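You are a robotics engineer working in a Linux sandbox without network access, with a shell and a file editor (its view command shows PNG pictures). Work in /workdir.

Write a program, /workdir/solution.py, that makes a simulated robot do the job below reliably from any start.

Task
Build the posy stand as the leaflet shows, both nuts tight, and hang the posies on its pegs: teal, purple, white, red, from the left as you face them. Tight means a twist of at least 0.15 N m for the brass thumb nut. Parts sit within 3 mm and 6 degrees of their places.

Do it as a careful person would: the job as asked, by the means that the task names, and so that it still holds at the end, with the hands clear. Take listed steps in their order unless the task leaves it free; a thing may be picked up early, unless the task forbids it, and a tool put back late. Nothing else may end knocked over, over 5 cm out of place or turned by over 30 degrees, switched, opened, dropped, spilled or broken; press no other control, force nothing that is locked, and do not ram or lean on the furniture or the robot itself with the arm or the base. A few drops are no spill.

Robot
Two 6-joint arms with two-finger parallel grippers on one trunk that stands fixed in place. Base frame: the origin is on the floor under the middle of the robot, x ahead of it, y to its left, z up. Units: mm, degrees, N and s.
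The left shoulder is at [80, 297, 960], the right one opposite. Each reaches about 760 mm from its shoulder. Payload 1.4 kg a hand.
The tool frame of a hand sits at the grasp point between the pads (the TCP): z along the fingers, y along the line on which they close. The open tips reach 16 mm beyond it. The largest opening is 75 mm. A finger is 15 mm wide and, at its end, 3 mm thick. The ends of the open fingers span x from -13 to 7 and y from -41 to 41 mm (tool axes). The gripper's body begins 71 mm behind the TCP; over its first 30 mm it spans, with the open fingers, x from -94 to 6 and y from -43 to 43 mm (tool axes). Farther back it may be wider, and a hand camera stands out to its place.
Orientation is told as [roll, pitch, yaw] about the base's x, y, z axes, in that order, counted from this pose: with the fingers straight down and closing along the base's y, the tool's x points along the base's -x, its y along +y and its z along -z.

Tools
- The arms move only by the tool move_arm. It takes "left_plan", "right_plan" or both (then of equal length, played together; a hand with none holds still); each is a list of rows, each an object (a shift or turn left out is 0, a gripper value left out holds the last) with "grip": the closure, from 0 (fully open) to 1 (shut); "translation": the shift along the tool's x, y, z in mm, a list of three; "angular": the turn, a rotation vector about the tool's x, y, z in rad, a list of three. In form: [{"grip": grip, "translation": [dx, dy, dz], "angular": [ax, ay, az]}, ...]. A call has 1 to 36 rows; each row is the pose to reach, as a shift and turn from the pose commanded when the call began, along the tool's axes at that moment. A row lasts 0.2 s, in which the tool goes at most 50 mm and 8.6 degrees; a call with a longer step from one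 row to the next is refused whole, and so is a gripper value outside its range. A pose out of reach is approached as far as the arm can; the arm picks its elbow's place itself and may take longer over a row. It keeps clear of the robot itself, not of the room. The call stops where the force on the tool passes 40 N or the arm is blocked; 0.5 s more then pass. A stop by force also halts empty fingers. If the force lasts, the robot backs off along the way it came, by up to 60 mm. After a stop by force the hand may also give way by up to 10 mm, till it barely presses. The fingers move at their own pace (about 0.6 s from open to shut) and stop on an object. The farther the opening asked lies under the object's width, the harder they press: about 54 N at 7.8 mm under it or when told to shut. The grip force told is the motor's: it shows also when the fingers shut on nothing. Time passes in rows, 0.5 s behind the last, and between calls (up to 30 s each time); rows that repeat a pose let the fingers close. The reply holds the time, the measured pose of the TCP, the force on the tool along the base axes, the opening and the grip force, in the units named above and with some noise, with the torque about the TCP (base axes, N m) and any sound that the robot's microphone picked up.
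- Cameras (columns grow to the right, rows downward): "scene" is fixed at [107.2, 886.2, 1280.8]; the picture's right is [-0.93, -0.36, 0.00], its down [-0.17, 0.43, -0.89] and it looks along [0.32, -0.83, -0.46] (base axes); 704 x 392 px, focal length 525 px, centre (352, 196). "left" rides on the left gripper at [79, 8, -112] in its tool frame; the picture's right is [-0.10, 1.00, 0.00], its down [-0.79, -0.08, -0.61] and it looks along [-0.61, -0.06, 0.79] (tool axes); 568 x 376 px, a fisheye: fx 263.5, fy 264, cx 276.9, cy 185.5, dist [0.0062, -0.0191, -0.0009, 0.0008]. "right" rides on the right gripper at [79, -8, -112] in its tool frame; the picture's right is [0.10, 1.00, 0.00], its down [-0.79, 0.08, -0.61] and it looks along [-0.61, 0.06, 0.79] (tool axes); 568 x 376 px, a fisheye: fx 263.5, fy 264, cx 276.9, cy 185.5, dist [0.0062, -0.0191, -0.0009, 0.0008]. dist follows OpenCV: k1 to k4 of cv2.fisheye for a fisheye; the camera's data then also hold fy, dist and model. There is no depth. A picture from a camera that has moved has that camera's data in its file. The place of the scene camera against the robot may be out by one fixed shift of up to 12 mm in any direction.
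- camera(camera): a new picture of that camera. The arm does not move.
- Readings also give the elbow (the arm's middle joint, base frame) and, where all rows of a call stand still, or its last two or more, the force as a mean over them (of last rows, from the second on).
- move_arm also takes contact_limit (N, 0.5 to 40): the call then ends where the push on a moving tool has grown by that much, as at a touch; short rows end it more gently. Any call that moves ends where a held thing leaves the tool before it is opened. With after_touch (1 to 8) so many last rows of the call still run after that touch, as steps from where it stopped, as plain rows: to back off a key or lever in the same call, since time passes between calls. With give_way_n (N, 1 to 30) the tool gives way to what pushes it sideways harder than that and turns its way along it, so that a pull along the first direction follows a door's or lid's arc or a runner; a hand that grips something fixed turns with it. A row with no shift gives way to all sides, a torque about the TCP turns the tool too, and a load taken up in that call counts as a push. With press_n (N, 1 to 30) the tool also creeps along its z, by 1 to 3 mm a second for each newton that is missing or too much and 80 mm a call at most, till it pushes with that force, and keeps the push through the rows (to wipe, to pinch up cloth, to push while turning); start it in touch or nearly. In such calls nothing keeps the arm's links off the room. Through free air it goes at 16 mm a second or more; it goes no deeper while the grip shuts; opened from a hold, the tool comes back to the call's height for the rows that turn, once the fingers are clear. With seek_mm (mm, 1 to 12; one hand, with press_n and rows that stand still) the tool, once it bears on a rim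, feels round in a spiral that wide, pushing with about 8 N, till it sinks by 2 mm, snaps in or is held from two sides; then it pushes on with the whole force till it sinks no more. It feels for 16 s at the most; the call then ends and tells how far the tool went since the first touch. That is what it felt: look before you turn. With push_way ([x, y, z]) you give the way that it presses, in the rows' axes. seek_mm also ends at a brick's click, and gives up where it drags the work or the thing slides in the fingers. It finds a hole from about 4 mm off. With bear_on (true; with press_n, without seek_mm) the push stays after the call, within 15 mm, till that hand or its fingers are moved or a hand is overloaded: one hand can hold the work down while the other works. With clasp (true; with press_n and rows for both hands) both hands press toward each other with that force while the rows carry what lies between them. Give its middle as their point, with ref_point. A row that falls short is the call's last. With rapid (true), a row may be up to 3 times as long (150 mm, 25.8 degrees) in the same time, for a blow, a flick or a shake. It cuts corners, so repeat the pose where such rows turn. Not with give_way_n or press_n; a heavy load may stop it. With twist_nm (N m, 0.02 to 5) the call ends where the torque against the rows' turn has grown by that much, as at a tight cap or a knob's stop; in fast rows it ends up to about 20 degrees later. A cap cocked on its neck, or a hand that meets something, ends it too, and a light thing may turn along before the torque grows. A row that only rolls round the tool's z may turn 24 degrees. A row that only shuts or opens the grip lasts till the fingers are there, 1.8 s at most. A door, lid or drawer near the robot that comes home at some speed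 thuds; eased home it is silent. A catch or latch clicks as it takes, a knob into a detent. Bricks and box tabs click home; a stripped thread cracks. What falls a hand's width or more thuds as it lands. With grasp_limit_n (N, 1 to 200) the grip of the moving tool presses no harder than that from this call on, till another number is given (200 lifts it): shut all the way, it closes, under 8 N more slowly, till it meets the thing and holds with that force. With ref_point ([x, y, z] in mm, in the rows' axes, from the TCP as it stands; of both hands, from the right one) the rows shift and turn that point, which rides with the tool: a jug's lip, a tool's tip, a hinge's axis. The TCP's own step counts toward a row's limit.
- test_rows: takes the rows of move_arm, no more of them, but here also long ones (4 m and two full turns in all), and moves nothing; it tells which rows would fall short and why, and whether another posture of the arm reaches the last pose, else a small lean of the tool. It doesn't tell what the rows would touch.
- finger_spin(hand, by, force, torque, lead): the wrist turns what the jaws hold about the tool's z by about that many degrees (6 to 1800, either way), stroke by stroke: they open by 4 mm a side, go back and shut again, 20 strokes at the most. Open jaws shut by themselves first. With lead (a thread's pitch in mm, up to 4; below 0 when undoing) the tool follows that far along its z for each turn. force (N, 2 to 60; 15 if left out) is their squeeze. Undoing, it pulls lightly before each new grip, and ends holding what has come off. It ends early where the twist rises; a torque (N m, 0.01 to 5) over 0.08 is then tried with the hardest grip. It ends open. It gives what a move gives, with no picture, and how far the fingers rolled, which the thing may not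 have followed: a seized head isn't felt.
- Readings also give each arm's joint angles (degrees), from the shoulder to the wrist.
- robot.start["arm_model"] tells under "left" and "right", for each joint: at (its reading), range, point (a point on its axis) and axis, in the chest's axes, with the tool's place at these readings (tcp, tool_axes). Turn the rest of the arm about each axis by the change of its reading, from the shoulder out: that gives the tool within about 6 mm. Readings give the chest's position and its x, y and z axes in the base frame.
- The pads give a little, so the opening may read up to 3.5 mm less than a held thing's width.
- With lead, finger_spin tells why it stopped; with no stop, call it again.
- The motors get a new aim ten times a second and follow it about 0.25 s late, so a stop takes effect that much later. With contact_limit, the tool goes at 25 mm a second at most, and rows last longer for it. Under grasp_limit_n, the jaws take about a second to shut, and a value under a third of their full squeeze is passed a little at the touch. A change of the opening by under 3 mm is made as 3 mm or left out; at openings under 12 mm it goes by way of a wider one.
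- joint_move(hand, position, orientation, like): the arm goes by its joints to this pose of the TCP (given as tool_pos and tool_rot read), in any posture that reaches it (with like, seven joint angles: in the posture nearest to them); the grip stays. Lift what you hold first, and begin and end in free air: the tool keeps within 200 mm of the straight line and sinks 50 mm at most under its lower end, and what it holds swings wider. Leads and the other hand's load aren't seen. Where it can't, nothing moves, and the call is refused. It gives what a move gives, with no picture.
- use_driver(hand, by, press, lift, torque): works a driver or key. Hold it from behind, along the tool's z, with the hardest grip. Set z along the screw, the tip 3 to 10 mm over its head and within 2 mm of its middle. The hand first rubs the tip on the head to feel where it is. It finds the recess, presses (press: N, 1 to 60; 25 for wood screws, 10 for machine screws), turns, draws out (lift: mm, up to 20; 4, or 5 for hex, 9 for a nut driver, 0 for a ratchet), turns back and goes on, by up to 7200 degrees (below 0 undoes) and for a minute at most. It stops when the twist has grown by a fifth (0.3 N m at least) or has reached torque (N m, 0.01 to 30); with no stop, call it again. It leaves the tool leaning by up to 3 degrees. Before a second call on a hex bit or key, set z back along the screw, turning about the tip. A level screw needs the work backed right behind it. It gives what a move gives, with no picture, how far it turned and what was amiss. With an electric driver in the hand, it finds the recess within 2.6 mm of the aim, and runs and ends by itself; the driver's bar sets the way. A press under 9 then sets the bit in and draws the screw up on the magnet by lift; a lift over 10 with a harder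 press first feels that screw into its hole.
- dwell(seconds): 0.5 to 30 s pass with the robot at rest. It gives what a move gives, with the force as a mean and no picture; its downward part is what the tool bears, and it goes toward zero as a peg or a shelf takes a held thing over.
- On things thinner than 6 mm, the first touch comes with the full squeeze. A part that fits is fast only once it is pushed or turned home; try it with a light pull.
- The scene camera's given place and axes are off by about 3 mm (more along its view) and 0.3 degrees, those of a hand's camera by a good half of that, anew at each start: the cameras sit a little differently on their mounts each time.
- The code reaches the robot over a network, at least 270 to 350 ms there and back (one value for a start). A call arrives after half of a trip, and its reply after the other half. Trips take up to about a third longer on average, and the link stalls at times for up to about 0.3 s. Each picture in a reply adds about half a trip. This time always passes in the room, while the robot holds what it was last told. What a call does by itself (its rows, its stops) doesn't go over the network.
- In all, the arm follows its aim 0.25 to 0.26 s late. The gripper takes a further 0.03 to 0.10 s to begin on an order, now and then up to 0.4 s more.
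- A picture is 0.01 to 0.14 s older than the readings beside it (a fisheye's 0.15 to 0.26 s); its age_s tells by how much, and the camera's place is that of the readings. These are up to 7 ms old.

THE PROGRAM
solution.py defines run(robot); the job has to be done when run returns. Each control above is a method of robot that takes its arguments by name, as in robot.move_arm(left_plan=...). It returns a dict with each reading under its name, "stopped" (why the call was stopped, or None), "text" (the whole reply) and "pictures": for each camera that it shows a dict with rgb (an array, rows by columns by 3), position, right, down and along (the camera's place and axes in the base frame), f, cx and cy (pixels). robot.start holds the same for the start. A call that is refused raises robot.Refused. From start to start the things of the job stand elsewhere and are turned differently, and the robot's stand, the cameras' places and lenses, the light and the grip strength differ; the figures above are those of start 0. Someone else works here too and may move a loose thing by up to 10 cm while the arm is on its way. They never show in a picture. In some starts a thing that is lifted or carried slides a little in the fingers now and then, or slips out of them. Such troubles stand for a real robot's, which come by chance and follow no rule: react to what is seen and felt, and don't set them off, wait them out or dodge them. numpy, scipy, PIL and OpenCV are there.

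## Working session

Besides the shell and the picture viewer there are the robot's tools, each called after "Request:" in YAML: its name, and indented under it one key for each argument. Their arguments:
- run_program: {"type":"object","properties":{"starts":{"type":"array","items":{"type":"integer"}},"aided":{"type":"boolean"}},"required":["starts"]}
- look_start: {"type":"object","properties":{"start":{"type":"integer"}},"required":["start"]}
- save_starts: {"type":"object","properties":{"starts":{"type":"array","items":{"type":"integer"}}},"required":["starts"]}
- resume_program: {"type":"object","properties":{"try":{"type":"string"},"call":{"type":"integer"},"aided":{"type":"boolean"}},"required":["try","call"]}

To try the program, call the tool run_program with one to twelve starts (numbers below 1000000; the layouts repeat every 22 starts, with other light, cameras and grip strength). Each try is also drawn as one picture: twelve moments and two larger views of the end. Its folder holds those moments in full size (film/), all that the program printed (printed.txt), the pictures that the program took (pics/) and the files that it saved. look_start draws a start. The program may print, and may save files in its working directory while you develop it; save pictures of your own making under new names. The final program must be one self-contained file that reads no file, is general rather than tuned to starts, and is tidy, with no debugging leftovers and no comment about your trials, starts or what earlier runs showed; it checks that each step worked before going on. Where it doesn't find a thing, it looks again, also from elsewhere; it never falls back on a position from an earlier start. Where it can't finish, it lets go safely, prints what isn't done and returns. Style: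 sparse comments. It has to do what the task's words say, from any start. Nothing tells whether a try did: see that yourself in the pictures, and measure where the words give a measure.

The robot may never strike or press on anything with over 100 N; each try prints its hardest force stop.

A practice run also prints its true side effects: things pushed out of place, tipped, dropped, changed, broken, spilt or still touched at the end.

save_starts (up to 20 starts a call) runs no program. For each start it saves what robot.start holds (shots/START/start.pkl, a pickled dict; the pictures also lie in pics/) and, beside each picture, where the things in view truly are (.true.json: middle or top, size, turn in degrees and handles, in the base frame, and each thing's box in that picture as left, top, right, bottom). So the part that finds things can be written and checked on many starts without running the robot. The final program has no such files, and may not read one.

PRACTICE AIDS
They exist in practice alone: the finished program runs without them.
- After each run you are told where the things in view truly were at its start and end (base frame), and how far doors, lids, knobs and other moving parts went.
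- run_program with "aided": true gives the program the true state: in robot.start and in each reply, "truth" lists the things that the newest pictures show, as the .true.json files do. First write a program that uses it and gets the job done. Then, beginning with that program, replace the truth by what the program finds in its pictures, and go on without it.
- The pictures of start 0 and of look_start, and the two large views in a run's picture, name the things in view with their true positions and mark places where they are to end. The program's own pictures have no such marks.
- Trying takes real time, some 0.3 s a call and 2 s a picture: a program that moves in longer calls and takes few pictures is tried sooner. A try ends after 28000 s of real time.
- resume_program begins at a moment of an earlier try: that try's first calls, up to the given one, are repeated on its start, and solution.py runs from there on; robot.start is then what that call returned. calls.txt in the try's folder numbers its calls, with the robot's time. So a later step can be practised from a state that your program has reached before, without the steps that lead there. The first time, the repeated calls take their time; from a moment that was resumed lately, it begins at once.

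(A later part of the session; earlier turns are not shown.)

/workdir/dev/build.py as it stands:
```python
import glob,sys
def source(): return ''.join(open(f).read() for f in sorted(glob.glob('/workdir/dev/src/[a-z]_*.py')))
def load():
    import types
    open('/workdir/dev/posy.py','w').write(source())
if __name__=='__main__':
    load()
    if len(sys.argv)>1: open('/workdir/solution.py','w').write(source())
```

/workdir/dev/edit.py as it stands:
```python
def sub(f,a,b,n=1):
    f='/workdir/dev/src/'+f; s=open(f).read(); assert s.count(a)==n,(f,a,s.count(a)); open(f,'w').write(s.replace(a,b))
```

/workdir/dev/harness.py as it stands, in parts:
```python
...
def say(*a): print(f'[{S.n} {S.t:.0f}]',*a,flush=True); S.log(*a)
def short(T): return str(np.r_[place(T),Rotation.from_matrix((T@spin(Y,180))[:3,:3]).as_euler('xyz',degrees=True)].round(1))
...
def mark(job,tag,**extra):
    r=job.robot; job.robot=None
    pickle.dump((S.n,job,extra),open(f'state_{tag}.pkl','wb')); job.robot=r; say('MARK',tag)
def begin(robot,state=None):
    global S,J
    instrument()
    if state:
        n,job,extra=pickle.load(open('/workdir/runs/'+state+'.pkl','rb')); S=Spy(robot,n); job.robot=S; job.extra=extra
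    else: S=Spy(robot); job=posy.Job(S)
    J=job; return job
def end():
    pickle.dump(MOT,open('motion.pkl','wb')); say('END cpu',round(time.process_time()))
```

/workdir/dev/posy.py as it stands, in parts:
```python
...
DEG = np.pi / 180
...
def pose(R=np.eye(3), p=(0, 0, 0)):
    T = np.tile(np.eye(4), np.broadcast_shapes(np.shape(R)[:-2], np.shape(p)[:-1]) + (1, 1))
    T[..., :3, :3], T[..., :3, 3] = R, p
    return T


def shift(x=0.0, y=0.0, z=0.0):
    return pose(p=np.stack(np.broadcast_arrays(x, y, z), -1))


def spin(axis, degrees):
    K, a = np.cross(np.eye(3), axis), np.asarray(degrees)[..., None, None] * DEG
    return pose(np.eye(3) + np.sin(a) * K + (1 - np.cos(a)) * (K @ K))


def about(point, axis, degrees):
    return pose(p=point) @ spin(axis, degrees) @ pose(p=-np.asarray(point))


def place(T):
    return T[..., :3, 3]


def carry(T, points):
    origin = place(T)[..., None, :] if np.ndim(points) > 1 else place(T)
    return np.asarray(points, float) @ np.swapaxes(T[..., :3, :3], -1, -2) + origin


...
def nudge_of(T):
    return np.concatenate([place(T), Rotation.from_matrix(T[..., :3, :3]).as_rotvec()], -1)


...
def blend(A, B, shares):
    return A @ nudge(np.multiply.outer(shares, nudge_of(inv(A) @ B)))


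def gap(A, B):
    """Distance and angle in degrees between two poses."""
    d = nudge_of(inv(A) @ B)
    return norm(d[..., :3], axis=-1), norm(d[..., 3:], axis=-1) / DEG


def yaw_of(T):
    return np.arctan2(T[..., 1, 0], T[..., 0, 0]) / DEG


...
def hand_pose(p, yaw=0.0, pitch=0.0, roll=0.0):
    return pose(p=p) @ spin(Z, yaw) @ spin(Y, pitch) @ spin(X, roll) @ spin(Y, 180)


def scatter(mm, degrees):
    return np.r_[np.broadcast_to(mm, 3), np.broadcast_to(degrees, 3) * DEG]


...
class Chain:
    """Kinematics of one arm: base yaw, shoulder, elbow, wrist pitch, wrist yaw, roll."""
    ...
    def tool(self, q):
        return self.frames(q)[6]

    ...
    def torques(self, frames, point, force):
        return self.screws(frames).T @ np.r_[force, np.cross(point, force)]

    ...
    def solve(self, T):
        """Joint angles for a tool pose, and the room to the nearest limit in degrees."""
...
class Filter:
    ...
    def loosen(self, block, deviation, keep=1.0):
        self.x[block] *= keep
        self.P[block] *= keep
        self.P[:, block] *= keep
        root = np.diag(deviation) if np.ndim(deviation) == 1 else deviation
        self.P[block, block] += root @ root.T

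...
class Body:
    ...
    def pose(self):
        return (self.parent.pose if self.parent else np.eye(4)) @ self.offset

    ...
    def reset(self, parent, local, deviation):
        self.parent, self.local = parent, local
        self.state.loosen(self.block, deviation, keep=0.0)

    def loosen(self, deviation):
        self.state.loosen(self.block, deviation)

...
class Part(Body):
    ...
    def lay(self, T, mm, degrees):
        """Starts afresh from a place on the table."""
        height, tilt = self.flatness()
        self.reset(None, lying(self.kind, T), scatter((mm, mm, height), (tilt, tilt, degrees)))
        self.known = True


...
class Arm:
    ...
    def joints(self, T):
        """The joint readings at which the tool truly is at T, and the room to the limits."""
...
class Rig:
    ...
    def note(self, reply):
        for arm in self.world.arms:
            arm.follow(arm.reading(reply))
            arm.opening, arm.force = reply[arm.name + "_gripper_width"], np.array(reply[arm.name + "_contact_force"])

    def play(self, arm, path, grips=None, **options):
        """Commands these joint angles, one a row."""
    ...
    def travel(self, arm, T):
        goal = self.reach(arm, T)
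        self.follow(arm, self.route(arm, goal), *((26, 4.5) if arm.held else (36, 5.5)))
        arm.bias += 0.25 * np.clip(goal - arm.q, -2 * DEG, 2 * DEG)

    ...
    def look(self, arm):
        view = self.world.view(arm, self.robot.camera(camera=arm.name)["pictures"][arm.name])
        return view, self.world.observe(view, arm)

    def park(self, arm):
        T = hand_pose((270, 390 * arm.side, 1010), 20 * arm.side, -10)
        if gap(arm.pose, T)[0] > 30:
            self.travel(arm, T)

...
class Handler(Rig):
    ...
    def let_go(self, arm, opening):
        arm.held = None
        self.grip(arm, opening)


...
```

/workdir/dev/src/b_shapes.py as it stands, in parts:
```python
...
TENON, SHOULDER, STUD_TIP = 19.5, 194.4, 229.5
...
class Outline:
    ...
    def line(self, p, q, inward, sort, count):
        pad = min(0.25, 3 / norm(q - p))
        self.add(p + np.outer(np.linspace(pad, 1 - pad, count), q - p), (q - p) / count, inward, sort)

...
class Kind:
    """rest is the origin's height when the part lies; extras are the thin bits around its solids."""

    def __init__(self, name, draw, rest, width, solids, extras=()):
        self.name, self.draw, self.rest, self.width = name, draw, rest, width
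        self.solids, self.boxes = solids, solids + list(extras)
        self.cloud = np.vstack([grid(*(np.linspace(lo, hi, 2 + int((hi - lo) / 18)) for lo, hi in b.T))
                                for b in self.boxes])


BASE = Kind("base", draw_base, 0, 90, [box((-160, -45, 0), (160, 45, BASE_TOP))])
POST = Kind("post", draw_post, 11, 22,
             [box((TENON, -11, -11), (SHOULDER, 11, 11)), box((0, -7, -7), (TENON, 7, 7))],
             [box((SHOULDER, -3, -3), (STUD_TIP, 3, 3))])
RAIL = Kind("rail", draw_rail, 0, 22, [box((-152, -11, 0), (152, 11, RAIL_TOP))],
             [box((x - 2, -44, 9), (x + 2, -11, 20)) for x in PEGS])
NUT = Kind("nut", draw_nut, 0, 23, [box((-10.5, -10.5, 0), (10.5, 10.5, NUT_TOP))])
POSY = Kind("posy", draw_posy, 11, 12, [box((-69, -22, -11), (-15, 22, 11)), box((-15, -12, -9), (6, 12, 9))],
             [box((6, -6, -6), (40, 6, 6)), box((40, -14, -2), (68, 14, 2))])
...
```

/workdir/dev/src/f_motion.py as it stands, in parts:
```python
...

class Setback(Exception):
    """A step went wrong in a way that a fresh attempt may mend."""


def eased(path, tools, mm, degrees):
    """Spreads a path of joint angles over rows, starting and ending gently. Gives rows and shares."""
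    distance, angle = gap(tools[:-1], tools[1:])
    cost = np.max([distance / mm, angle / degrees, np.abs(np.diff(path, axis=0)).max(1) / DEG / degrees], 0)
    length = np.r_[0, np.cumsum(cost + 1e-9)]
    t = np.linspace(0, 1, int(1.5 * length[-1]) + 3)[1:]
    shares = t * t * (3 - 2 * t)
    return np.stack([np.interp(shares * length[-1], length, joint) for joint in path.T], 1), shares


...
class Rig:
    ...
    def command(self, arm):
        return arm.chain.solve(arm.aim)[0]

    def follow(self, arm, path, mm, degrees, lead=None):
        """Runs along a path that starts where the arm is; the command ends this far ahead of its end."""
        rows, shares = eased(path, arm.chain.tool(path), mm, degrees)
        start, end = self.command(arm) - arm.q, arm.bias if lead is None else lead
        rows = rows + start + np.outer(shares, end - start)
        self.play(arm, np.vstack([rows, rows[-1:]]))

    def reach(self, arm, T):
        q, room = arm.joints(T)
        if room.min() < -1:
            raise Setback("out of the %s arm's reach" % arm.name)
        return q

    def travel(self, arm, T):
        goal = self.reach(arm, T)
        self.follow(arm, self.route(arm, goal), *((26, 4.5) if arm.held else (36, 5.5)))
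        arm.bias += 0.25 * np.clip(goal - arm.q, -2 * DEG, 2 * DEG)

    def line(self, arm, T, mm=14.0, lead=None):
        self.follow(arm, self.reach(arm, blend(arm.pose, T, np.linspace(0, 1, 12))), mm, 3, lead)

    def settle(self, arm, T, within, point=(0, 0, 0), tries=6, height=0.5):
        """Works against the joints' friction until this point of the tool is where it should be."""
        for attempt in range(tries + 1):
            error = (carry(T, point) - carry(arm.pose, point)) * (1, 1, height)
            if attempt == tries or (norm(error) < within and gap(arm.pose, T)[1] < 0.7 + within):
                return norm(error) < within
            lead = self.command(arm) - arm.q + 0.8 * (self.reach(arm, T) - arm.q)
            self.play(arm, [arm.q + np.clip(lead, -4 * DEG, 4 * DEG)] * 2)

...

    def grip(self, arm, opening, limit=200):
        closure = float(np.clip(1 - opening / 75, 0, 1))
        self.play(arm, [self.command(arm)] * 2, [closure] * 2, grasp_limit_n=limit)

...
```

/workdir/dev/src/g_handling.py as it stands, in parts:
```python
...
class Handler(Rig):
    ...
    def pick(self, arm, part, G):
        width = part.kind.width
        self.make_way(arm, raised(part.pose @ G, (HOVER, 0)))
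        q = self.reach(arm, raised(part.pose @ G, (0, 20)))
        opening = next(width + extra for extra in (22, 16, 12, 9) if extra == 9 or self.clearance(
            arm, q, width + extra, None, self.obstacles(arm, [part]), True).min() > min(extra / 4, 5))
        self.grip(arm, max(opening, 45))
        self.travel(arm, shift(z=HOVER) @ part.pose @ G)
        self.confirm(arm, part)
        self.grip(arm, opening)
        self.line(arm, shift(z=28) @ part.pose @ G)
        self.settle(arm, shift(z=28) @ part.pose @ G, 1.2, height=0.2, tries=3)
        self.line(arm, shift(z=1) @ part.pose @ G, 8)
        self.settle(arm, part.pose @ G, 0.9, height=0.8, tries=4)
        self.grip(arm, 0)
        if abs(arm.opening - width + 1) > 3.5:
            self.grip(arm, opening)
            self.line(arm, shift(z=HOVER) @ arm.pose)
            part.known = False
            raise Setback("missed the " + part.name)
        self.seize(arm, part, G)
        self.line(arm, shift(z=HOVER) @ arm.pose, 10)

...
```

Request:
resume_program:
  try: "009_start4"
  call: 79

```text
start 4: the program crashed; ended at 206 s after 5 calls; force stops 0; side effects: ps post is still touched; picture: runs/010_start4/film.png
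truly, at the start (base frame, mm): stand base middle [557.0, -4.0, 753.0], turned -80.0 degrees; square post middle [498.0, 206.0, 751.0], turned -94.0 degrees; square post middle [545.0, 306.0, 751.0], turned -97.0 degrees; peg rail middle [407.0, 8.0, 751.0], turned -88.0 degrees; teal posy middle [504.0, -319.0, 751.0], turned -97.0 degrees; purple posy middle [300.0, -302.0, 751.0], turned -90.0 degrees; white posy middle [284.0, -224.0, 751.0], turned -86.0 degrees; red posy middle [559.0, -227.0, 751.0], turned -76.0 degrees; brass thumb nut middle [312.0, -12.0, 747.0], turned -15.0 degrees; brass thumb nut middle [242.0, -68.0, 747.0], turned -104.0 degrees
truly, at the end (base frame, mm): stand base middle [557.0, -4.0, 753.0], turned -80.0 degrees; square post middle [579.0, -137.0, 880.0], turned -172.0 degrees; square post middle [545.0, 306.0, 751.0], turned -97.0 degrees; peg rail middle [407.0, 8.0, 751.0], turned -88.0 degrees; teal posy middle [504.0, -319.0, 751.0], turned -97.0 degrees; purple posy middle [300.0, -302.0, 751.0], turned -90.0 degrees; white posy middle [284.0, -224.0, 751.0], turned -86.0 degrees; red posy middle [559.0, -227.0, 751.0], turned -76.0 degrees; brass thumb nut middle [312.0, -12.0, 747.0], turned -15.0 degrees; brass thumb nut middle [242.0, -68.0, 747.0], turned -104.0 degrees; posy stand leaflet middle [823.0, -111.0, 873.0], turned -90.0 degrees
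[79 197] off [21.84 -1.45 -1.45  0.17  0.01  0.13]
[80 199] push 3 -3 off [19.16 -2.96  0.39 -0.3   0.27  0.76] F [0.2 0.3 4.1] idth: 0.0 | right_grasp_force: 40.7 | right_joint angles: [3.4, 37.3, 0.0, 94.7, 27.3, 83.1, 51.0] | right_elbow: [240.0, -289.0, 1170.0] | left joints allow a turn about the tool's z of: [90.0, -20.0] | chest position: [-0.1, -0.1, 960.0] | chest axes: [[1.0, 0.0, 0.0001], [0.0, 1.0, 0.0], [-0.0001, 0.0, 1.0]]
[81 201] push 5 -4.340254262987855 off [18.35 -4.27 -0.37 -0.32  0.23  1.22] F [ 1.  -0.9  7. ] 
[82 201]    seen [18.36 -4.17 -0.63 -0.24  0.09  1.24]
[83 203] push 8 -5.135806803612695 off [16.83 -3.98  0.67  0.03 -0.01  1.13] F [-1.4  0.4  9.3] 
[84 206] END cpu 1
Traceback (most recent call last):
  File "solution.py", line 17, in run
    push(f,max(off()[0]-TENON-4,-TENON))
    ~~~~^^^^^^^^^^^^^^^^^^^^^^^^^^^^^^^^
  File "solution.py", line 13, in push
    job.line(arm,above(h),4,job.lead_for(arm,tip,-f*Z))
    ~~~~~~~~^^^^^^^^^^^^^^^^^^^^^^^^^^^^^^^^^^^^^^^^^^^
  File "/workdir/dev/posy.py", line 990, in line
    self.follow(arm, self.reach(arm, blend(arm.pose, T, np.linspace(0, 1, 12))), mm, 3, lead)
    ~~~~~~~~~~~^^^^^^^^^^^^^^^^^^^^^^^^^^^^^^^^^^^^^^^^^^^^^^^^^^^^^^^^^^^^^^^^^^^^^^^^^^^^^^
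  File "/workdir/dev/posy.py", line 976, in follow
    self.play(arm, np.vstack([rows, rows[-1:]]))
    ~~~~~~~~~^^^^^^^^^^^^^^^^^^^^^^^^^^^^^^^^^^^
  File "/workdir/dev/harness.py", line 34, in play2
    try: play(self,arm,path,grips,**o)
         ~~~~^^^^^^^^^^^^^^^^^^^^^^^^^
  File "/workdir/dev/posy.py", line 966, in play
    raise Setback(reply["stopped"])
posy.Setback: stopped in row 4 (left hand): the arm was blocked; the commanded pose is now the measured one
```

```bash
cd /workdir; cat runs/010_start4/log.txt | cut -c1-200 | grep play; cat > solution.py <<'E'
import sys; sys.path.insert(0,'/workdir/dev')
from harness import *
import harness as H
def run(robot):
    job=begin(robot,'009_start4/state_over'); w=job.world; e=job.extra
    arm,post,seat=e['arm'],e['post'],e['seat']
    try:
        def off(): return nudge_of(inv(w.base.pose@seat)@post.pose)/scatter(1,1)
        say('off',off())
        def press(n,rows=3,**o):
            way=arm.aim[:3,:3].T@(-w.base.pose[:3,2])
            r=job.robot.move_arm(left_plan=[{}]*rows,press_n=n,push_way=way.tolist(),**o)
            job.note(r); say(n,o,'off',off(),arm.force); say(r['text'])
            job.look(w.right); say('   seen',off())
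        press(10,seek_mm=4)
        press(15,8)
        press(25,8)
    finally: end()
E
```

```text
[80 199]   play left 5 [ 579.9 -140.3  857.5   -2.1  -69.   -80.2] lag [-0.04  1.2   1.95  0.96  1.3   0.17] F [0.2 0.3 4.1] w 21.2
[81 201]   play left 4 [ 579.4 -141.1  856.6   -3.4  -69.   -79.1] lag [-0.02  1.76  3.37  2.13  2.21  0.63] F [ 1.  -0.9  7. ] w 21.2
[83 203]   play left 4 [ 579.5 -139.6  855.1   -3.1  -69.1  -79. ] lag [-0.12  4.38  1.38  6.88  3.11  1.08] F [-1.4  0.4  9.3] w 21.2
[84 206]   play left 4 [ 579.8 -141.3  858.2   -3.4  -70.2  -79.6] lag [0. 0. 0. 0. 0. 0.] F [ 1.2 -0.3  1.2] w 21.2
```

Request:
resume_program:
  try: "009_start4"
  call: 79

```text
start 4: the program ran to its end; ended at 225 s after 6 calls; force stops 0; side effects: ps post is still touched; picture: runs/011_start4/film.png
truly, at the start (base frame, mm): stand base middle [557.0, -4.0, 753.0], turned -80.0 degrees; square post middle [498.0, 206.0, 751.0], turned -94.0 degrees; square post middle [545.0, 306.0, 751.0], turned -97.0 degrees; peg rail middle [407.0, 8.0, 751.0], turned -88.0 degrees; teal posy middle [504.0, -319.0, 751.0], turned -97.0 degrees; purple posy middle [300.0, -302.0, 751.0], turned -90.0 degrees; white posy middle [284.0, -224.0, 751.0], turned -86.0 degrees; red posy middle [559.0, -227.0, 751.0], turned -76.0 degrees; brass thumb nut middle [312.0, -12.0, 747.0], turned -15.0 degrees; brass thumb nut middle [242.0, -68.0, 747.0], turned -104.0 degrees
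truly, at the end (base frame, mm): stand base middle [557.0, -4.0, 753.0], turned -80.0 degrees; square post middle [581.0, -136.0, 879.0], turned -179.0 degrees; square post middle [545.0, 306.0, 751.0], turned -97.0 degrees; peg rail middle [407.0, 8.0, 751.0], turned -88.0 degrees; teal posy middle [504.0, -319.0, 751.0], turned -97.0 degrees; purple posy middle [300.0, -302.0, 751.0], turned -90.0 degrees; white posy middle [284.0, -224.0, 751.0], turned -86.0 degrees; red posy middle [559.0, -227.0, 751.0], turned -76.0 degrees; brass thumb nut middle [312.0, -12.0, 747.0], turned -15.0 degrees; brass thumb nut middle [242.0, -68.0, 747.0], turned -104.0 degrees; posy stand leaflet middle [823.0, -111.0, 873.0], turned -90.0 degrees
gles: [3.4, 37.3, 0.0, 94.7, 27.3, 83.1, 51.0]
right_elbow: [239.9, -289.2, 1170.1]
left joints allow a turn about the tool's z of: [90.0, -40.0]
the left tool went since the first touch: [-0.4, 0.1, -1.4]
chest position: [-0.2, -0.1, 960.0]
chest axes: [[1.0, 0.0, 0.0002], [0.0, 1.0, 0.0], [-0.0002, 0.0, 1.0]]
[81 217]    seen [ 18.96  13.52 -16.3   -4.2   -9.05  -7.31]
[82 221] 15 {} off [ 17.68  14.83 -17.49  -5.71  -9.88  -7.05] [-4.8  1.4 10.3]
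[82 221] t: 220.6
left_tool_pos: [593.9, -128.1, 845.0]
left_tool_rot: [27.2, -76.3, -113.3]
left_contact_force: [-4.8, 1.4, 10.3]
left_mean force: [-6.91, 3.54, 10.4]
left_ft_torque: [-0.09, 0.22, -0.07]
left_gripper_width: 21.2
left_grasp_force: 58.7
left_joint angles: [28.0, 75.8, 0.0, 45.1, -9.1, 34.5, -24.6]
left_elbow: [303.9, 169.8, 1024.8]
right_tool_pos: [515.1, -218.9, 820.6]
right_tool_rot: [20.4, -7.7, -47.7]
right_contact_force: [-0.9, -0.3, 0.0]
right_mean force: [-0.32, -0.02, 0.1]
right_ft_torque: [-0.01, 0.04, 0.01]
right_gripper_width: 0.0
right_grasp_force: 40.7
right_joint angles: [3.4, 37.3, 0.0, 94.7, 27.3, 83.1, 51.0]
right_elbow: [239.9, -289.2, 1170.1]
left joints allow a turn about the tool's z of: [90.0, -30.0]
chest position: [-0.2, 0.0, 960.0]
chest axes: [[1.0, 0.0, 0.0002], [0.0, 1.0, -0.0001], [-0.0002, 0.0001, 1.0]]
[83 221]    seen [ 19.63  16.26 -19.33  -5.87  -9.68  -7.13]
[84 224] 25 {} off [ 23.88  11.76 -29.03  -9.52 -13.74  -6.14] [ 0.7 -0.7  1. ]
[84 224] t: 224.5
left_tool_pos: [594.3, -132.2, 847.9]
left_tool_rot: [35.5, -79.9, -125.2]
left_contact_force: [0.7, -0.7, 1.0]
left_mean force: [-9.85, 7.56, 15.84]
left_ft_torque: [-0.01, 0.15, -0.02]
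left_gripper_width: 21.2
left_grasp_force: 58.7
left_joint angles: [27.4, 80.7, 0.0, 38.3, -12.0, 29.2, -20.8]
left_elbow: [309.0, 171.0, 1003.0]
right_tool_pos: [515.2, -219.4, 820.7]
right_tool_rot: [20.4, -7.7, -47.8]
right_contact_force: [-0.7, 0.0, 0.6]
right_mean force: [-0.42, -0.27, 0.19]
right_ft_torque: [0.0, -0.03, 0.0]
right_gripper_width: 0.0
right_grasp_force: 41.2
right_joint angles: [3.3, 37.3, 0.0, 94.7, 27.3, 83.1, 51.0]
right_elbow: [239.9, -289.9, 1170.1]
left joints allow a turn about the tool's z of: [90.0, -20.0]
chest position: [-0.1, -0.1, 960.0]
chest axes: [[1.0, 0.0, 0.0001], [0.0, 1.0, 0.0], [-0.0001, 0.0, 1.0]]
stops so far: 1
stopped in row 8 (left hand): the arm was blocked; the commanded pose is now the measured one
[85 224]    seen [ 23.88  11.77 -28.95  -9.53 -13.74  -6.15]
[85 224] END cpu 2
```

```bash
cd /workdir; cat > solution.py <<'E'
import sys; sys.path.insert(0,'/workdir/dev')
from harness import *
import harness as H
def run(robot):
    job=begin(robot,'009_start4/state_over'); w=job.world; e=job.extra
    try:
        job.line(w.left,shift(z=25)@w.left.pose)
        job.travel(w.right,hand_pose((380,-280,900),10,-25))
        rng=np.random.default_rng(0); out=[]
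        pats={'plain':[0,0],'d1':[1,-.85,.7,-.55,.4,-.25,.1,0,0],'d1big':[2,-1.7,1.4,-1.1,.85,-.6,.4,-.2,0,0],'d2':list(np.repeat([1,-.8,.6,-.4,.2,0],2)),'d2s':list(np.repeat([.6,-.45,.3,-.15,0],2))}
        amp=np.array([.5,.7,1.0,1.0,1.0,1.0])*DEG
        for arm in w.arms:
            T0=arm.aim.copy()
            for name,pat in pats.items():
                E=[];L=[]
                for i in range(9):
                    T=pose(p=rng.normal(0,2,3))@T0; q=arm.chain.solve(T)[0]
                    job.play(arm,q+np.outer(pat,amp))
                    E.append(place(arm.chain.tool(arm.q))-place(T)); L.append((q-arm.q)/DEG)
                E=np.array(E);L=np.array(L); out.append((arm.name,name,E,L))
                say(arm.name,name,'mean',E.mean(0),'sd',E.std(0),'lagmean',L.mean(0),'sd',L.std(0))
    finally: end()
E
```

```text
(no output)
```

Request:
resume_program:
  try: "009_start4"
  call: 79

```text
start 4: the program crashed; ended at 240 s after 21 calls; force stops 0; side effects: ps post is still touched; picture: runs/012_start4/film.png
truly, at the start (base frame, mm): stand base middle [557.0, -4.0, 753.0], turned -80.0 degrees; square post middle [498.0, 206.0, 751.0], turned -94.0 degrees; square post middle [545.0, 306.0, 751.0], turned -97.0 degrees; peg rail middle [407.0, 8.0, 751.0], turned -88.0 degrees; teal posy middle [504.0, -319.0, 751.0], turned -97.0 degrees; purple posy middle [300.0, -302.0, 751.0], turned -90.0 degrees; white posy middle [284.0, -224.0, 751.0], turned -86.0 degrees; red posy middle [559.0, -227.0, 751.0], turned -76.0 degrees; brass thumb nut middle [312.0, -12.0, 747.0], turned -15.0 degrees; brass thumb nut middle [242.0, -68.0, 747.0], turned -104.0 degrees
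truly, at the end (base frame, mm): stand base middle [557.0, -4.0, 753.0], turned -80.0 degrees; square post middle [577.0, -137.0, 906.0], turned -171.0 degrees; square post middle [545.0, 306.0, 751.0], turned -97.0 degrees; peg rail middle [407.0, 8.0, 751.0], turned -88.0 degrees; teal posy middle [504.0, -319.0, 751.0], turned -97.0 degrees; purple posy middle [300.0, -302.0, 751.0], turned -90.0 degrees; white posy middle [284.0, -224.0, 751.0], turned -86.0 degrees; red posy middle [559.0, -227.0, 751.0], turned -76.0 degrees; brass thumb nut middle [312.0, -12.0, 747.0], turned -15.0 degrees; brass thumb nut middle [242.0, -68.0, 747.0], turned -104.0 degrees; posy stand leaflet middle [823.0, -111.0, 873.0], turned -90.0 degrees
[90 215] left plain mean [-1.4   2.12 -8.14] sd [0.75 1.13 3.68] lagmean [-0.03 -0.39 -0.24 -0.64 -0.4   0.08] sd [0.1  0.27 0.54 0.23 0.14 0.12]
[99 240] left d1 mean [-1.    1.95 -7.78] sd [0.91 0.49 2.59] lagmean [-0.05 -0.62  0.22 -0.79 -0.29  0.07] sd [0.07 0.38 0.95 0.78 0.13 0.09]
[100 240] END cpu 1
Traceback (most recent call last):
  File "solution.py", line 18, in run
    job.play(arm,q+np.outer(pat,amp))
    ~~~~~~~~^^^^^^^^^^^^^^^^^^^^^^^^^
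  File "/workdir/dev/harness.py", line 34, in play2
    try: play(self,arm,path,grips,**o)
         ~~~~^^^^^^^^^^^^^^^^^^^^^^^^^
  File "/workdir/dev/posy.py", line 956, in play
    reply = self.robot.move_arm(**{arm.name + "_plan": rows}, **options)
  File "/workdir/dev/harness.py", line 13, in f
    s.n+=1; r=getattr(s.r,name)(**k); s.t=r.get('t',s.t); s.last=r
              ~~~~~~~~~~~~~~~~~^^^^^
Refused: row 2 steps farther than a row can; nothing moved
```

```bash
cd /workdir; cat > solution.py <<'E'
import sys; sys.path.insert(0,'/workdir/dev')
from harness import *
import harness as H
def run(robot):
    job=begin(robot,'009_start4/state_over'); w=job.world; e=job.extra
    try:
        job.line(w.left,shift(z=25)@w.left.pose)
        job.travel(w.right,hand_pose((380,-280,900),10,-25))
        job.travel(w.left,hand_pose((480,150,890),-20,-69))
        rng=np.random.default_rng(0); out=[]
        pats={'plain':[0,0],'d1':[1,-.85,.7,-.55,.4,-.25,.1,0,0],'d2':list(np.repeat([1,-.8,.6,-.4,.2,0],2)),'d2s':list(np.repeat([.6,-.45,.3,-.15,0],2))}
        amp=np.array([.5,.6,-.8,.8,.8,.8])*DEG
        for arm in w.arms:
            T0=arm.aim.copy()
            for name,pat in pats.items():
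                E=[];L=[]
                for i in range(10):
                    T=pose(p=rng.normal(0,2,3))@T0; q=arm.chain.solve(T)[0]
                    job.play(arm,q+np.outer(pat,amp))
                    E.append(place(arm.chain.tool(arm.q))-place(T)); L.append((q-arm.q)/DEG)
                E=np.array(E);L=np.array(L); out.append((arm.name,name,E,L))
                say(arm.name,name,'mean',E.mean(0),'sd',E.std(0),'lagmean',L.mean(0),'sd',L.std(0))
    finally: end()
E
```

```text
(no output)
```

Request:
resume_program:
  try: "009_start4"
  call: 79

```text
start 4: the program ran to its end; ended at 415 s after 84 calls; force stops 0; side effects: ps post is still touched; picture: runs/013_start4/film.png
truly, at the start (base frame, mm): stand base middle [557.0, -4.0, 753.0], turned -80.0 degrees; square post middle [498.0, 206.0, 751.0], turned -94.0 degrees; square post middle [545.0, 306.0, 751.0], turned -97.0 degrees; peg rail middle [407.0, 8.0, 751.0], turned -88.0 degrees; teal posy middle [504.0, -319.0, 751.0], turned -97.0 degrees; purple posy middle [300.0, -302.0, 751.0], turned -90.0 degrees; white posy middle [284.0, -224.0, 751.0], turned -86.0 degrees; red posy middle [559.0, -227.0, 751.0], turned -76.0 degrees; brass thumb nut middle [312.0, -12.0, 747.0], turned -15.0 degrees; brass thumb nut middle [242.0, -68.0, 747.0], turned -104.0 degrees
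truly, at the end (base frame, mm): stand base middle [557.0, -4.0, 753.0], turned -80.0 degrees; square post middle [480.0, 160.0, 911.0], turned -109.0 degrees; square post middle [545.0, 306.0, 751.0], turned -97.0 degrees; peg rail middle [407.0, 8.0, 751.0], turned -88.0 degrees; teal posy middle [504.0, -319.0, 751.0], turned -97.0 degrees; purple posy middle [300.0, -302.0, 751.0], turned -90.0 degrees; white posy middle [284.0, -224.0, 751.0], turned -86.0 degrees; red posy middle [559.0, -227.0, 751.0], turned -76.0 degrees; brass thumb nut middle [312.0, -12.0, 747.0], turned -15.0 degrees; brass thumb nut middle [242.0, -68.0, 747.0], turned -104.0 degrees; red berry cluster middle [522.0, 467.0, 766.0], turned 169.0 degrees; teal succulent middle [600.0, 467.0, 765.0], turned -117.0 degrees; drilled board middle [600.0, 505.0, 749.0], turned -90.0 degrees; cream rose middle [522.0, 543.0, 766.0], turned 132.0 degrees; cream rose middle [600.0, 543.0, 766.0], turned -154.0 degrees; posy stand leaflet middle [823.0, -111.0, 873.0], turned -90.0 degrees
[93 226] left plain mean [-2.96  1.27 -5.71] sd [0.79 0.64 1.21] lagmean [-0.1  -0.3  -0.21 -0.64  0.18 -0.1 ] sd [0.13 0.2  0.19 0.22 0.16 0.11]
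[103 253] left d1 mean [-3.64  1.29 -6.09] sd [0.39 0.54 0.57] lagmean [ 0.   -0.21 -0.26 -0.83 -0.05  0.01] sd [0.09 0.09 0.1  0.18 0.09 0.1 ]
[113 286] left d2 mean [-3.25  1.43 -6.05] sd [0.56 0.57 0.61] lagmean [-0.02 -0.25 -0.15 -0.94 -0.03 -0.12] sd [0.06 0.14 0.13 0.29 0.1  0.11]
[123 314] left d2s mean [-3.3   0.99 -5.79] sd [0.41 0.29 0.9 ] lagmean [ 0.04 -0.22 -0.14 -0.96 -0.06 -0.03] sd [0.07 0.12 0.08 0.2  0.13 0.08]
[133 327] right plain mean [-0.71 -0.03 -0.52] sd [1.08 0.86 1.4 ] lagmean [ 0.08  0.04 -0.16  0.03 -0.17  0.03] sd [0.18 0.29 0.23 0.11 0.11 0.18]
[143 354] right d1 mean [-0.06 -0.15 -0.52] sd [0.33 0.49 0.39] lagmean [ 0.03 -0.05 -0.07  0.09  0.   -0.05] sd [0.12 0.08 0.11 0.12 0.12 0.11]
[153 386] right d2 mean [-0.    0.21 -0.78] sd [0.45 0.35 0.53] lagmean [ 0.03 -0.17  0.01  0.03 -0.11 -0.06] sd [0.08 0.1  0.1  0.17 0.15 0.09]
[163 415] right d2s mean [ 0.09 -0.18 -0.83] sd [0.42 0.46 0.31] lagmean [ 0.06 -0.07 -0.13  0.22 -0.05 -0.02] sd [0.11 0.08 0.11 0.14 0.11 0.11]
[163 415] END cpu 2
```

```bash
cd /workdir/dev; cat > e1.py <<'E'
from edit import sub
sub('b_shapes.py','''    """rest is the origin's height when the part lies; extras are the thin bits around its solids."""

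    def __init__(self, name, draw, rest, width, solids, extras=()):
        self.name, self.draw, self.rest, self.width = name, draw, rest, width
''','''    """rest is the origin's height when the part lies; extras are the thin bits around its solids."""

    def __init__(self, name, draw, rest, width, weight, solids, extras=()):
        self.name, self.draw, self.rest, self.width, self.weight = name, draw, rest, width, weight
        self.middle = solids[0].mean(0)
''')
sub('b_shapes.py','draw_base, 0, 90, [','draw_base, 0, 90, 4.8, [')
sub('b_shapes.py','draw_post, 11, 22,\n','draw_post, 11, 22, 0.66,\n')
sub('b_shapes.py','draw_rail, 0, 22, [','draw_rail, 0, 22, 1.0, [')
sub('b_shapes.py','draw_nut, 0, 23, [','draw_nut, 0, 23, 0.3, [')
sub('b_shapes.py','draw_posy, 11, 12, [','draw_posy, 11, 12, 0.15, [')
sub('f_motion.py','''    def follow(self, arm, path, mm, degrees, lead=None):
        """Runs along a path that starts where the arm is; the command ends this far ahead of its end."""
        rows, shares = eased(path, arm.chain.tool(path), mm, degrees)
        start, end = self.command(arm) - arm.q, arm.bias if lead is None else lead
        rows = rows + start + np.outer(shares, end - start)
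        self.play(arm, np.vstack([rows, rows[-1:]]))
''','''    def lead(self, arm, q, push=None):
        """How far the soft joints are commanded past q to bear the load and to push (point, force)."""
        frames, part = arm.frames(q), arm.held
        loads = [push] if push else []
        if part:
            loads.append((carry(frames[6] @ part.offset, part.kind.middle), part.kind.weight * Z))
        return arm.bias + sum(arm.chain.torques(frames, *load) for load in loads) / Chain.STIFFNESS

    def follow(self, arm, path, mm, degrees, push=None, shake=0.0):
        """Runs along a path that starts where the arm is. A fading shake at its end frees the joints."""
        rows, shares = eased(path, arm.chain.tool(path), mm, degrees)
        start, end = self.command(arm) - arm.q, self.lead(arm, path[-1], push)
        rows = rows + start + np.outer(shares, end - start)
        self.play(arm, np.vstack([rows, rows[-1] + shake * SHAKE if shake else rows[-1:]]))
''')
sub('f_motion.py','''        arm.bias += 0.25 * np.clip(goal - arm.q, -2 * DEG, 2 * DEG)

    def line(self, arm, T, mm=14.0, lead=None):
        self.follow(arm, self.reach(arm, blend(arm.pose, T, np.linspace(0, 1, 12))), mm, 3, lead)
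''','''
    def line(self, arm, T, mm=14.0, push=None, shake=0.0):
        self.follow(arm, self.reach(arm, blend(arm.pose, T, np.linspace(0, 1, 12))), mm, 3, push, shake)
''')
s=open('src/f_motion.py').read()
a=s.index('    def settle('); b=s.index('    def grip(')
s=s[:a]+'''    def settle(self, arm, T, within, point=(0, 0, 0), tries=4):
        """Brings this point of the tool, in free air, to where it is at the pose T."""
        for _ in range(tries):
            self.line(arm, T, 10, shake=1.0)
            arm.bias += 0.6 * np.clip(self.reach(arm, T) - arm.q, -1.5 * DEG, 1.5 * DEG)
            if norm((carry(T, point) - carry(arm.pose, point)) * (1, 1, 0.6)) < within:
                return True
        return False

'''+s[b:]
s=s.replace('''class Setback(Exception):''','''SHAKE = np.outer([1, -0.85, 0.7, -0.55, 0.4, -0.25, 0.1, 0], [0.5, 0.6, -0.8, 0.8, 0.8, 0.8]) * DEG


class Setback(Exception):''')
open('src/f_motion.py','w').write(s)
sub('g_handling.py','''        self.line(arm, shift(z=28) @ part.pose @ G)
        self.settle(arm, shift(z=28) @ part.pose @ G, 1.2, height=0.2, tries=3)
        self.line(arm, shift(z=1) @ part.pose @ G, 8)
        self.settle(arm, part.pose @ G, 0.9, height=0.8, tries=4)
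''','''        self.settle(arm, shift(z=28) @ part.pose @ G, 1.5, tries=2)
        self.settle(arm, part.pose @ G, 1.0, tries=2)
''')
E
python3 e1.py; python3 build.py; cd ..; cat > solution.py <<'E'
import sys; sys.path.insert(0,'/workdir/dev')
from harness import *
import harness as H
def run(robot):
    job=begin(robot,'009_start4/state_over'); w=job.world; e=job.extra
    arm,post,seat=e['arm'],e['post'],e['seat']
    try:
        def off(): return nudge_of(inv(w.base.pose@seat)@post.pose)/scatter(1,1)
        def above(h): return shift(z=TENON+h)@w.base.pose@seat@inv(post.offset)
        say('off',off()); arm.bias[:]=0
        job.line(arm,above(8))
        for i in range(3):
            job.settle(arm,above(3),0.5,place(post.offset),tries=1); say('settle',off())
        job.look(w.right); say('   seen',off())
        def push(f,h,shake=1):
            job.line(arm,above(h),4,(place(post.pose),-f*Z),shake)
            say('push',f,h,'off',off(),'F',arm.force)
        push(0,-3); push(0,-8); push(1,-12)
        job.look(w.right); say('   seen',off())
        for f in (2,3,5,7,8):
            push(f,max(off()[0]-TENON-2,-TENON))
        job.look(w.right); say('   seen',off())
        job.line(arm,arm.pose,4,shake=1); say('relax',off(),arm.force)
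        job.look(w.right); say('   seen',off())
        mark(job,'post1',post=post,seat=seat)
    finally: end()
E
```

```text
(no output)
```

Request:
resume_program:
  try: "009_start4"
  call: 79

```text
start 4: the program ran to its end; ended at 237 s after 17 calls; force stops 0; side effects: ps post is still touched; picture: runs/014_start4/film.png
truly, at the start (base frame, mm): stand base middle [557.0, -4.0, 753.0], turned -80.0 degrees; square post middle [498.0, 206.0, 751.0], turned -94.0 degrees; square post middle [545.0, 306.0, 751.0], turned -97.0 degrees; peg rail middle [407.0, 8.0, 751.0], turned -88.0 degrees; teal posy middle [504.0, -319.0, 751.0], turned -97.0 degrees; purple posy middle [300.0, -302.0, 751.0], turned -90.0 degrees; white posy middle [284.0, -224.0, 751.0], turned -86.0 degrees; red posy middle [559.0, -227.0, 751.0], turned -76.0 degrees; brass thumb nut middle [312.0, -12.0, 747.0], turned -15.0 degrees; brass thumb nut middle [242.0, -68.0, 747.0], turned -104.0 degrees
truly, at the end (base frame, mm): stand base middle [557.0, -4.0, 753.0], turned -80.0 degrees; square post middle [579.0, -136.0, 861.0], turned -171.0 degrees; square post middle [545.0, 306.0, 751.0], turned -97.0 degrees; peg rail middle [407.0, 8.0, 751.0], turned -88.0 degrees; teal posy middle [504.0, -319.0, 751.0], turned -97.0 degrees; purple posy middle [300.0, -302.0, 751.0], turned -90.0 degrees; white posy middle [284.0, -224.0, 751.0], turned -86.0 degrees; red posy middle [559.0, -227.0, 751.0], turned -76.0 degrees; brass thumb nut middle [312.0, -12.0, 747.0], turned -15.0 degrees; brass thumb nut middle [242.0, -68.0, 747.0], turned -104.0 degrees; posy stand leaflet middle [823.0, -111.0, 873.0], turned -90.0 degrees
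[79 197] off [21.84 -1.45 -1.45  0.17  0.01  0.13]
[81 202] settle [20.66  0.55  1.09  0.    0.09  0.24]
[82 204] settle [24.76 -0.01 -0.88  0.01 -0.2  -0.21]
[83 207] settle [24.12  1.15 -0.53  0.03 -0.1  -0.09]
[84 207]    seen [24.74  1.75 -0.31  0.1  -0.17 -0.11]
[85 212] push 0 -3 off [15.65 -0.23  0.41  0.13  0.02  0.05] F [-2.   0.5 -1.3]
[86 215] push 0 -8 off [11.03 -0.11  0.21  0.21  0.12 -0.09] F [ 1.6 -0.4  0.2]
[87 218] push 1 -12 off [ 1.64 -0.31  0.71  0.11  0.33 -0.08] F [-6.7  2.8  0.7]
[88 218]    seen [ 2.08  0.09  0.5   0.12  0.3  -0.07]
[89 222] push 2 -19.418453748414322 off [ 0.54 -0.71 -0.25  0.14 -0.11  0.14] F [-1.1  0.2  1.2]
[90 225] push 3 -19.5 off [ 0.88 -0.46  0.68  0.04  0.    0.14] F [ 4.6 -1.5  3. ]
[91 227] push 5 -19.5 off [-0.98 -1.25  0.99  0.16  0.19  0.23] F [-0.9  1.   4.1]
[92 230] push 7 -19.5 off [-1.72 -1.89  1.05 -0.1   0.4   0.42] F [-1.9  1.3  7.1]
[93 233] push 8 -19.5 off [-1.98 -1.56  1.43  0.19  0.28  0.43] F [-0.9  1.1  8.2]
[94 233]    seen [-1.96 -1.56  1.44  0.18  0.26  0.43]
[95 237] relax [ 1.03 -0.1   0.22  0.09 -0.11 -0.04] [ 0.   0.4 -0.2]
[96 237]    seen [ 1.01  0.24  0.14  0.08 -0.14 -0.03]
[96 237] MARK post1
[96 237] END cpu 2
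```

```bash
cd /workdir; grep -i sound runs/014_start4/log.txt; cat > solution.py <<'E'
import sys; sys.path.insert(0,'/workdir/dev')
from harness import *
import harness as H
def run(robot):
    job=begin(robot,'014_start4/state_post1'); w=job.world; e=job.extra
    arm,post,seat=w.left,e['post'],e['seat']
    try:
        def off(): return nudge_of(inv(w.base.pose@seat)@post.pose)/scatter(1,1)
        def above(h): return shift(z=TENON+h)@w.base.pose@seat@inv(post.offset)
        def push(f,h,shake=1):
            job.line(arm,above(h),4,(place(post.pose),-f*Z),shake)
            say('push',f,h,'off',off(),'F',arm.force)
        push(0,-15); push(0,-10);  
        job.look(w.right); say('   seen',off())
        push(0,-19.5);push(1,-19.5)
        job.look(w.right); say('   seen',off())
    finally: end()
E
```

```text
(no output)
```

Request:
resume_program:
  try: "014_start4"
  call: 96

```text
start 4: the program ran to its end; ended at 251 s after 6 calls; force stops 0; side effects: ps post is still touched; picture: runs/015_start4/film.png
truly, at the start (base frame, mm): stand base middle [557.0, -4.0, 753.0], turned -80.0 degrees; square post middle [498.0, 206.0, 751.0], turned -94.0 degrees; square post middle [545.0, 306.0, 751.0], turned -97.0 degrees; peg rail middle [407.0, 8.0, 751.0], turned -88.0 degrees; teal posy middle [504.0, -319.0, 751.0], turned -97.0 degrees; purple posy middle [300.0, -302.0, 751.0], turned -90.0 degrees; white posy middle [284.0, -224.0, 751.0], turned -86.0 degrees; red posy middle [559.0, -227.0, 751.0], turned -76.0 degrees; brass thumb nut middle [312.0, -12.0, 747.0], turned -15.0 degrees; brass thumb nut middle [242.0, -68.0, 747.0], turned -104.0 degrees
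truly, at the end (base frame, mm): stand base middle [556.0, -3.0, 753.0], turned -80.0 degrees; square post middle [579.0, -137.0, 861.0], turned -171.0 degrees; square post middle [545.0, 306.0, 751.0], turned -97.0 degrees; peg rail middle [407.0, 8.0, 751.0], turned -88.0 degrees; teal posy middle [504.0, -319.0, 751.0], turned -97.0 degrees; purple posy middle [300.0, -302.0, 751.0], turned -90.0 degrees; white posy middle [284.0, -224.0, 751.0], turned -86.0 degrees; red posy middle [559.0, -227.0, 751.0], turned -76.0 degrees; brass thumb nut middle [312.0, -12.0, 747.0], turned -15.0 degrees; brass thumb nut middle [242.0, -68.0, 747.0], turned -104.0 degrees; posy stand leaflet middle [823.0, -111.0, 873.0], turned -90.0 degrees
[97 240] push 0 -15 off [ 3.01  0.53  0.1  -0.02  0.07 -0.06] F [ 6.1 -3.  -1. ]
[98 244] push 0 -10 off [ 6.99  0.2   0.42 -0.02  0.07 -0.03] F [ 0.7 -1.2 -0.5]
[99 244]    seen [ 6.81 -0.04  0.23 -0.02  0.07  0.  ]
[100 248] push 0 -19.5 off [ 0.9  -0.36 -0.21 -0.06  0.08 -0.22] F [ 0.3 -0.3 -0.4]
[101 250] push 1 -19.5 off [ 0.39 -0.9  -0.05  0.11  0.06  0.16] F [-0.3  0.2  1.1]
[102 250]    seen [ 0.67 -0.84  0.14  0.15  0.07  0.18]
[102 250] END cpu 1
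```

```bash
cd /workdir; cat > solution.py <<'E'
import sys; sys.path.insert(0,'/workdir/dev')
from harness import *
import harness as H
def run(robot):
    job=begin(robot,'014_start4/state_post1'); w=job.world; e=job.extra
    arm,post,seat=w.left,e['post'],e['seat']
    try:
        job.park(w.right)
        B0=w.base.pose
        w.base.reset(post,inv(seat),scatter(0.5,1))
        say('base',short(w.base.pose@spin(Y,180)))
        B1=about(carry(B0,(-135,0,0)),Z,-22)@B0
        B1=shift(x=-15)@B1
        for s in (0.33,0.66,1):
            B=blend(B0,B1,s)
            job.line(arm,B@seat@inv(post.offset),6,(place(post.pose),-1*Z))
            say('base',short(w.base.pose@spin(Y,180)),'want',short(B@spin(Y,180)),arm.force)
        job.line(arm,arm.pose,4,(place(post.pose),-1*Z),shake=1)
        say('base',short(w.base.pose@spin(Y,180)))
        job.let_go(arm,45)
        w.base.lay(w.base.pose,3,2); post.reset(w.base,seat,scatter(0.3,0.3))
        job.line(arm,arm.pose@shift(z=-45))
        job.look(arm)
        say('base',short(w.base.pose@spin(Y,180)))
        mark(job,'drag',post=post,seat=seat)
    finally: end()
E
```

```text
(no output)
```

Request:
resume_program:
  try: "014_start4"
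  call: 96

```text
start 4: the program ran to its end; ended at 260 s after 8 calls; force stops 0; side effects: none; picture: runs/016_start4/film.png
truly, at the start (base frame, mm): stand base middle [557.0, -4.0, 753.0], turned -80.0 degrees; square post middle [498.0, 206.0, 751.0], turned -94.0 degrees; square post middle [545.0, 306.0, 751.0], turned -97.0 degrees; peg rail middle [407.0, 8.0, 751.0], turned -88.0 degrees; teal posy middle [504.0, -319.0, 751.0], turned -97.0 degrees; purple posy middle [300.0, -302.0, 751.0], turned -90.0 degrees; white posy middle [284.0, -224.0, 751.0], turned -86.0 degrees; red posy middle [559.0, -227.0, 751.0], turned -76.0 degrees; brass thumb nut middle [312.0, -12.0, 747.0], turned -15.0 degrees; brass thumb nut middle [242.0, -68.0, 747.0], turned -104.0 degrees
truly, at the end (base frame, mm): stand base middle [505.0, 1.0, 753.0], turned -100.0 degrees; square post middle [481.0, -131.0, 860.0], turned 170.0 degrees; square post middle [545.0, 306.0, 751.0], turned -97.0 degrees; peg rail middle [404.0, 8.0, 751.0], turned -90.0 degrees; teal posy middle [504.0, -319.0, 751.0], turned -97.0 degrees; purple posy middle [300.0, -302.0, 751.0], turned -90.0 degrees; white posy middle [284.0, -224.0, 751.0], turned -86.0 degrees; red posy middle [559.0, -227.0, 751.0], turned -76.0 degrees; brass thumb nut middle [312.0, -12.0, 747.0], turned -15.0 degrees; brass thumb nut middle [242.0, -68.0, 747.0], turned -104.0 degrees; posy stand leaflet middle [823.0, -111.0, 873.0], turned -90.0 degrees
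[97 241] base [563.1 -15.9 740.8   0.1  -0.1 -81.2]
[98 245] base [550.5 -14.1 739.9   1.9  -0.5 -86.7] want [541.2 -15.1 740.    0.1  -0.  -88.5] [ 3.2 -2.3  0.2]
[99 249] base [530.8 -11.7 741.2   2.4   0.1 -93.7] want [519.2 -14.4 740.    0.1  -0.  -95.8] [ 3.6 -1.6 -0.2]
[100 252] base [ 509.6  -10.3  741.6    2.5    0.2 -101.2] want [ 496.6  -13.7  740.     0.1   -0.  -103.2] [ 3.  -0.9 -0.9]
[101 255] base [ 510.3   -9.5  741.6    2.7    0.3 -100.8]
[104 259] base [ 511.6  -10.5  740.     0.     0.  -101.4]
[104 259] MARK drag
[104 259] END cpu 1
```

```bash
cd /workdir; cat > solution.py <<'E'
import sys; sys.path.insert(0,'/workdir/dev')
from harness import *
import harness as H
def run(robot):
    job=begin(robot,'016_start4/state_drag'); w=job.world; e=job.extra
    post,seat=e['post'],e['seat']; arm=w.right
    try:
        job.park(w.left)
        job.grip(arm,50)
        def T(h): return shift(z=h)@hand_pose(carry(post.pose,(183,0,0)),yaw_of(w.base.pose)+90,-15)
        job.travel(arm,T(70)); post.loosen(scatter(1,.5)); job.look(arm)
        job.settle(arm,T(40),1); job.look(arm); job.settle(arm,T(0),0.7); job.grip(arm,0); say('w',arm.opening)
        T0=arm.pose
        for f in (5,10,15,20,25,30):
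            try: job.line(arm,T0,4,(carry(post.pose,(183,0,0)),-f*Z),0)
            except Exception as x: say(x); break
            say(f,short(arm.pose),arm.force,'dist',gap(arm.aim,arm.chain.tool(arm.q)))
        job.line(arm,T0,4,None,1); say(short(arm.pose),arm.force)
        job.line(arm,shift(z=10)@T0,4,(place(T0),0.7*Z),1); say('pull',short(arm.pose),arm.force)
    finally: end()
E
cd dev; python3 - <<'E'
from edit import sub
sub('f_motion.py','''        rows, shares = eased(path, arm.chain.tool(path), mm, degrees)
        start, end = self.command(arm) - arm.q, self.lead(arm, path[-1], push)
        rows = rows + start + np.outer(shares, end - start)
''','''        start, end = self.command(arm) - arm.q, self.lead(arm, path[-1], push)
        length = np.r_[0, np.cumsum(norm(np.diff(path, axis=0), axis=1) + 1e-6)]
        path = path + start + np.outer(length / length[-1], end - start)
        rows = eased(path, arm.chain.tool(path), mm, degrees)
''')
sub('f_motion.py','''starting and ending gently. Gives rows and shares."""''','''starting and ending gently."""''')
sub('f_motion.py','''    shares = t * t * (3 - 2 * t)
    return np.stack([np.interp(shares * length[-1], length, joint) for joint in path.T], 1), shares''','''    return np.stack([np.interp(t * t * (3 - 2 * t) * length[-1], length, joint) for joint in path.T], 1)''')
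E
python3 build.py
```

```text
(no output)
```

Request:
resume_program:
  try: "016_start4"
  call: 104

```text
start 4: the program ran to its end; ended at 322 s after 19 calls; force stops 0; side effects: ps post is still touched; picture: runs/017_start4/film.png
truly, at the start (base frame, mm): stand base middle [557.0, -4.0, 753.0], turned -80.0 degrees; square post middle [498.0, 206.0, 751.0], turned -94.0 degrees; square post middle [545.0, 306.0, 751.0], turned -97.0 degrees; peg rail middle [407.0, 8.0, 751.0], turned -88.0 degrees; teal posy middle [504.0, -319.0, 751.0], turned -97.0 degrees; purple posy middle [300.0, -302.0, 751.0], turned -90.0 degrees; white posy middle [284.0, -224.0, 751.0], turned -86.0 degrees; red posy middle [559.0, -227.0, 751.0], turned -76.0 degrees; brass thumb nut middle [312.0, -12.0, 747.0], turned -15.0 degrees; brass thumb nut middle [242.0, -68.0, 747.0], turned -104.0 degrees
truly, at the end (base frame, mm): stand base middle [505.0, 2.0, 753.0], turned -100.0 degrees; square post middle [481.0, -131.0, 870.0], turned 170.0 degrees; square post middle [545.0, 306.0, 751.0], turned -97.0 degrees; peg rail middle [404.0, 8.0, 751.0], turned -90.0 degrees; teal posy middle [504.0, -319.0, 751.0], turned -97.0 degrees; purple posy middle [300.0, -302.0, 751.0], turned -90.0 degrees; white posy middle [284.0, -224.0, 751.0], turned -86.0 degrees; red posy middle [559.0, -227.0, 751.0], turned -76.0 degrees; brass thumb nut middle [312.0, -12.0, 747.0], turned -15.0 degrees; brass thumb nut middle [242.0, -68.0, 747.0], turned -104.0 degrees; posy stand leaflet middle [823.0, -111.0, 873.0], turned -90.0 degrees; red berry cluster middle [522.0, 467.0, 766.0], turned 169.0 degrees; cream rose middle [522.0, 543.0,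 766.0], turned 132.0 degrees; teal succulent middle [600.0, 467.0, 765.0], turned -117.0 degrees; cream rose middle [600.0, 543.0, 766.0], turned -154.0 degrees; drilled board middle [600.0, 505.0, 749.0], turned -90.0 degrees
[114 291] w 21.2
[115 294] 5 [ 483.4 -141.7  928.5   -0.2  -15.1  -11.5] [1.1 0.3 5.6] dist (np.float64(15.914861729583311), np.float64(2.9505513546334425))
[116 296] 10 [ 484.  -142.1  927.6   -0.2  -14.8  -11.5] [-0.2 -0.1  9.1] dist (np.float64(32.74215092371662), np.float64(5.66445710596988))
[117 299] 15 [ 483.  -142.   926.9   -0.1  -14.9  -11.5] [ 0.9  0.6 15. ] dist (np.float64(48.99602188093868), np.float64(8.820498689201182))
[118 302] 20 [ 482.9 -142.4  926.1   -0.3  -14.7  -11.5] [-0.8 -0.2 18.6] dist (np.float64(65.18983494685003), np.float64(11.565191186204675))
[119 304] 25 [ 481.5 -141.6  924.3   -0.6  -14.4  -11.3] [-0.8 -0.2 23.3] dist (np.float64(79.82194346619006), np.float64(14.171576654873505))
[120 307] 30 [ 481.4 -143.   921.1   -0.9  -13.9  -11.3] [ 0.1 -0.6 26.9] dist (np.float64(93.30431203090637), np.float64(16.60987436466813))
[122 318] [ 483.8 -142.2  929.6   -0.1  -15.   -11.7] [-2.1 -1.7 -0.1]
[123 322] pull [ 483.4 -141.9  938.3    0.   -15.2  -11.5] [ 0.6 -0.2 -0.9]
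[123 322] END cpu 3
```

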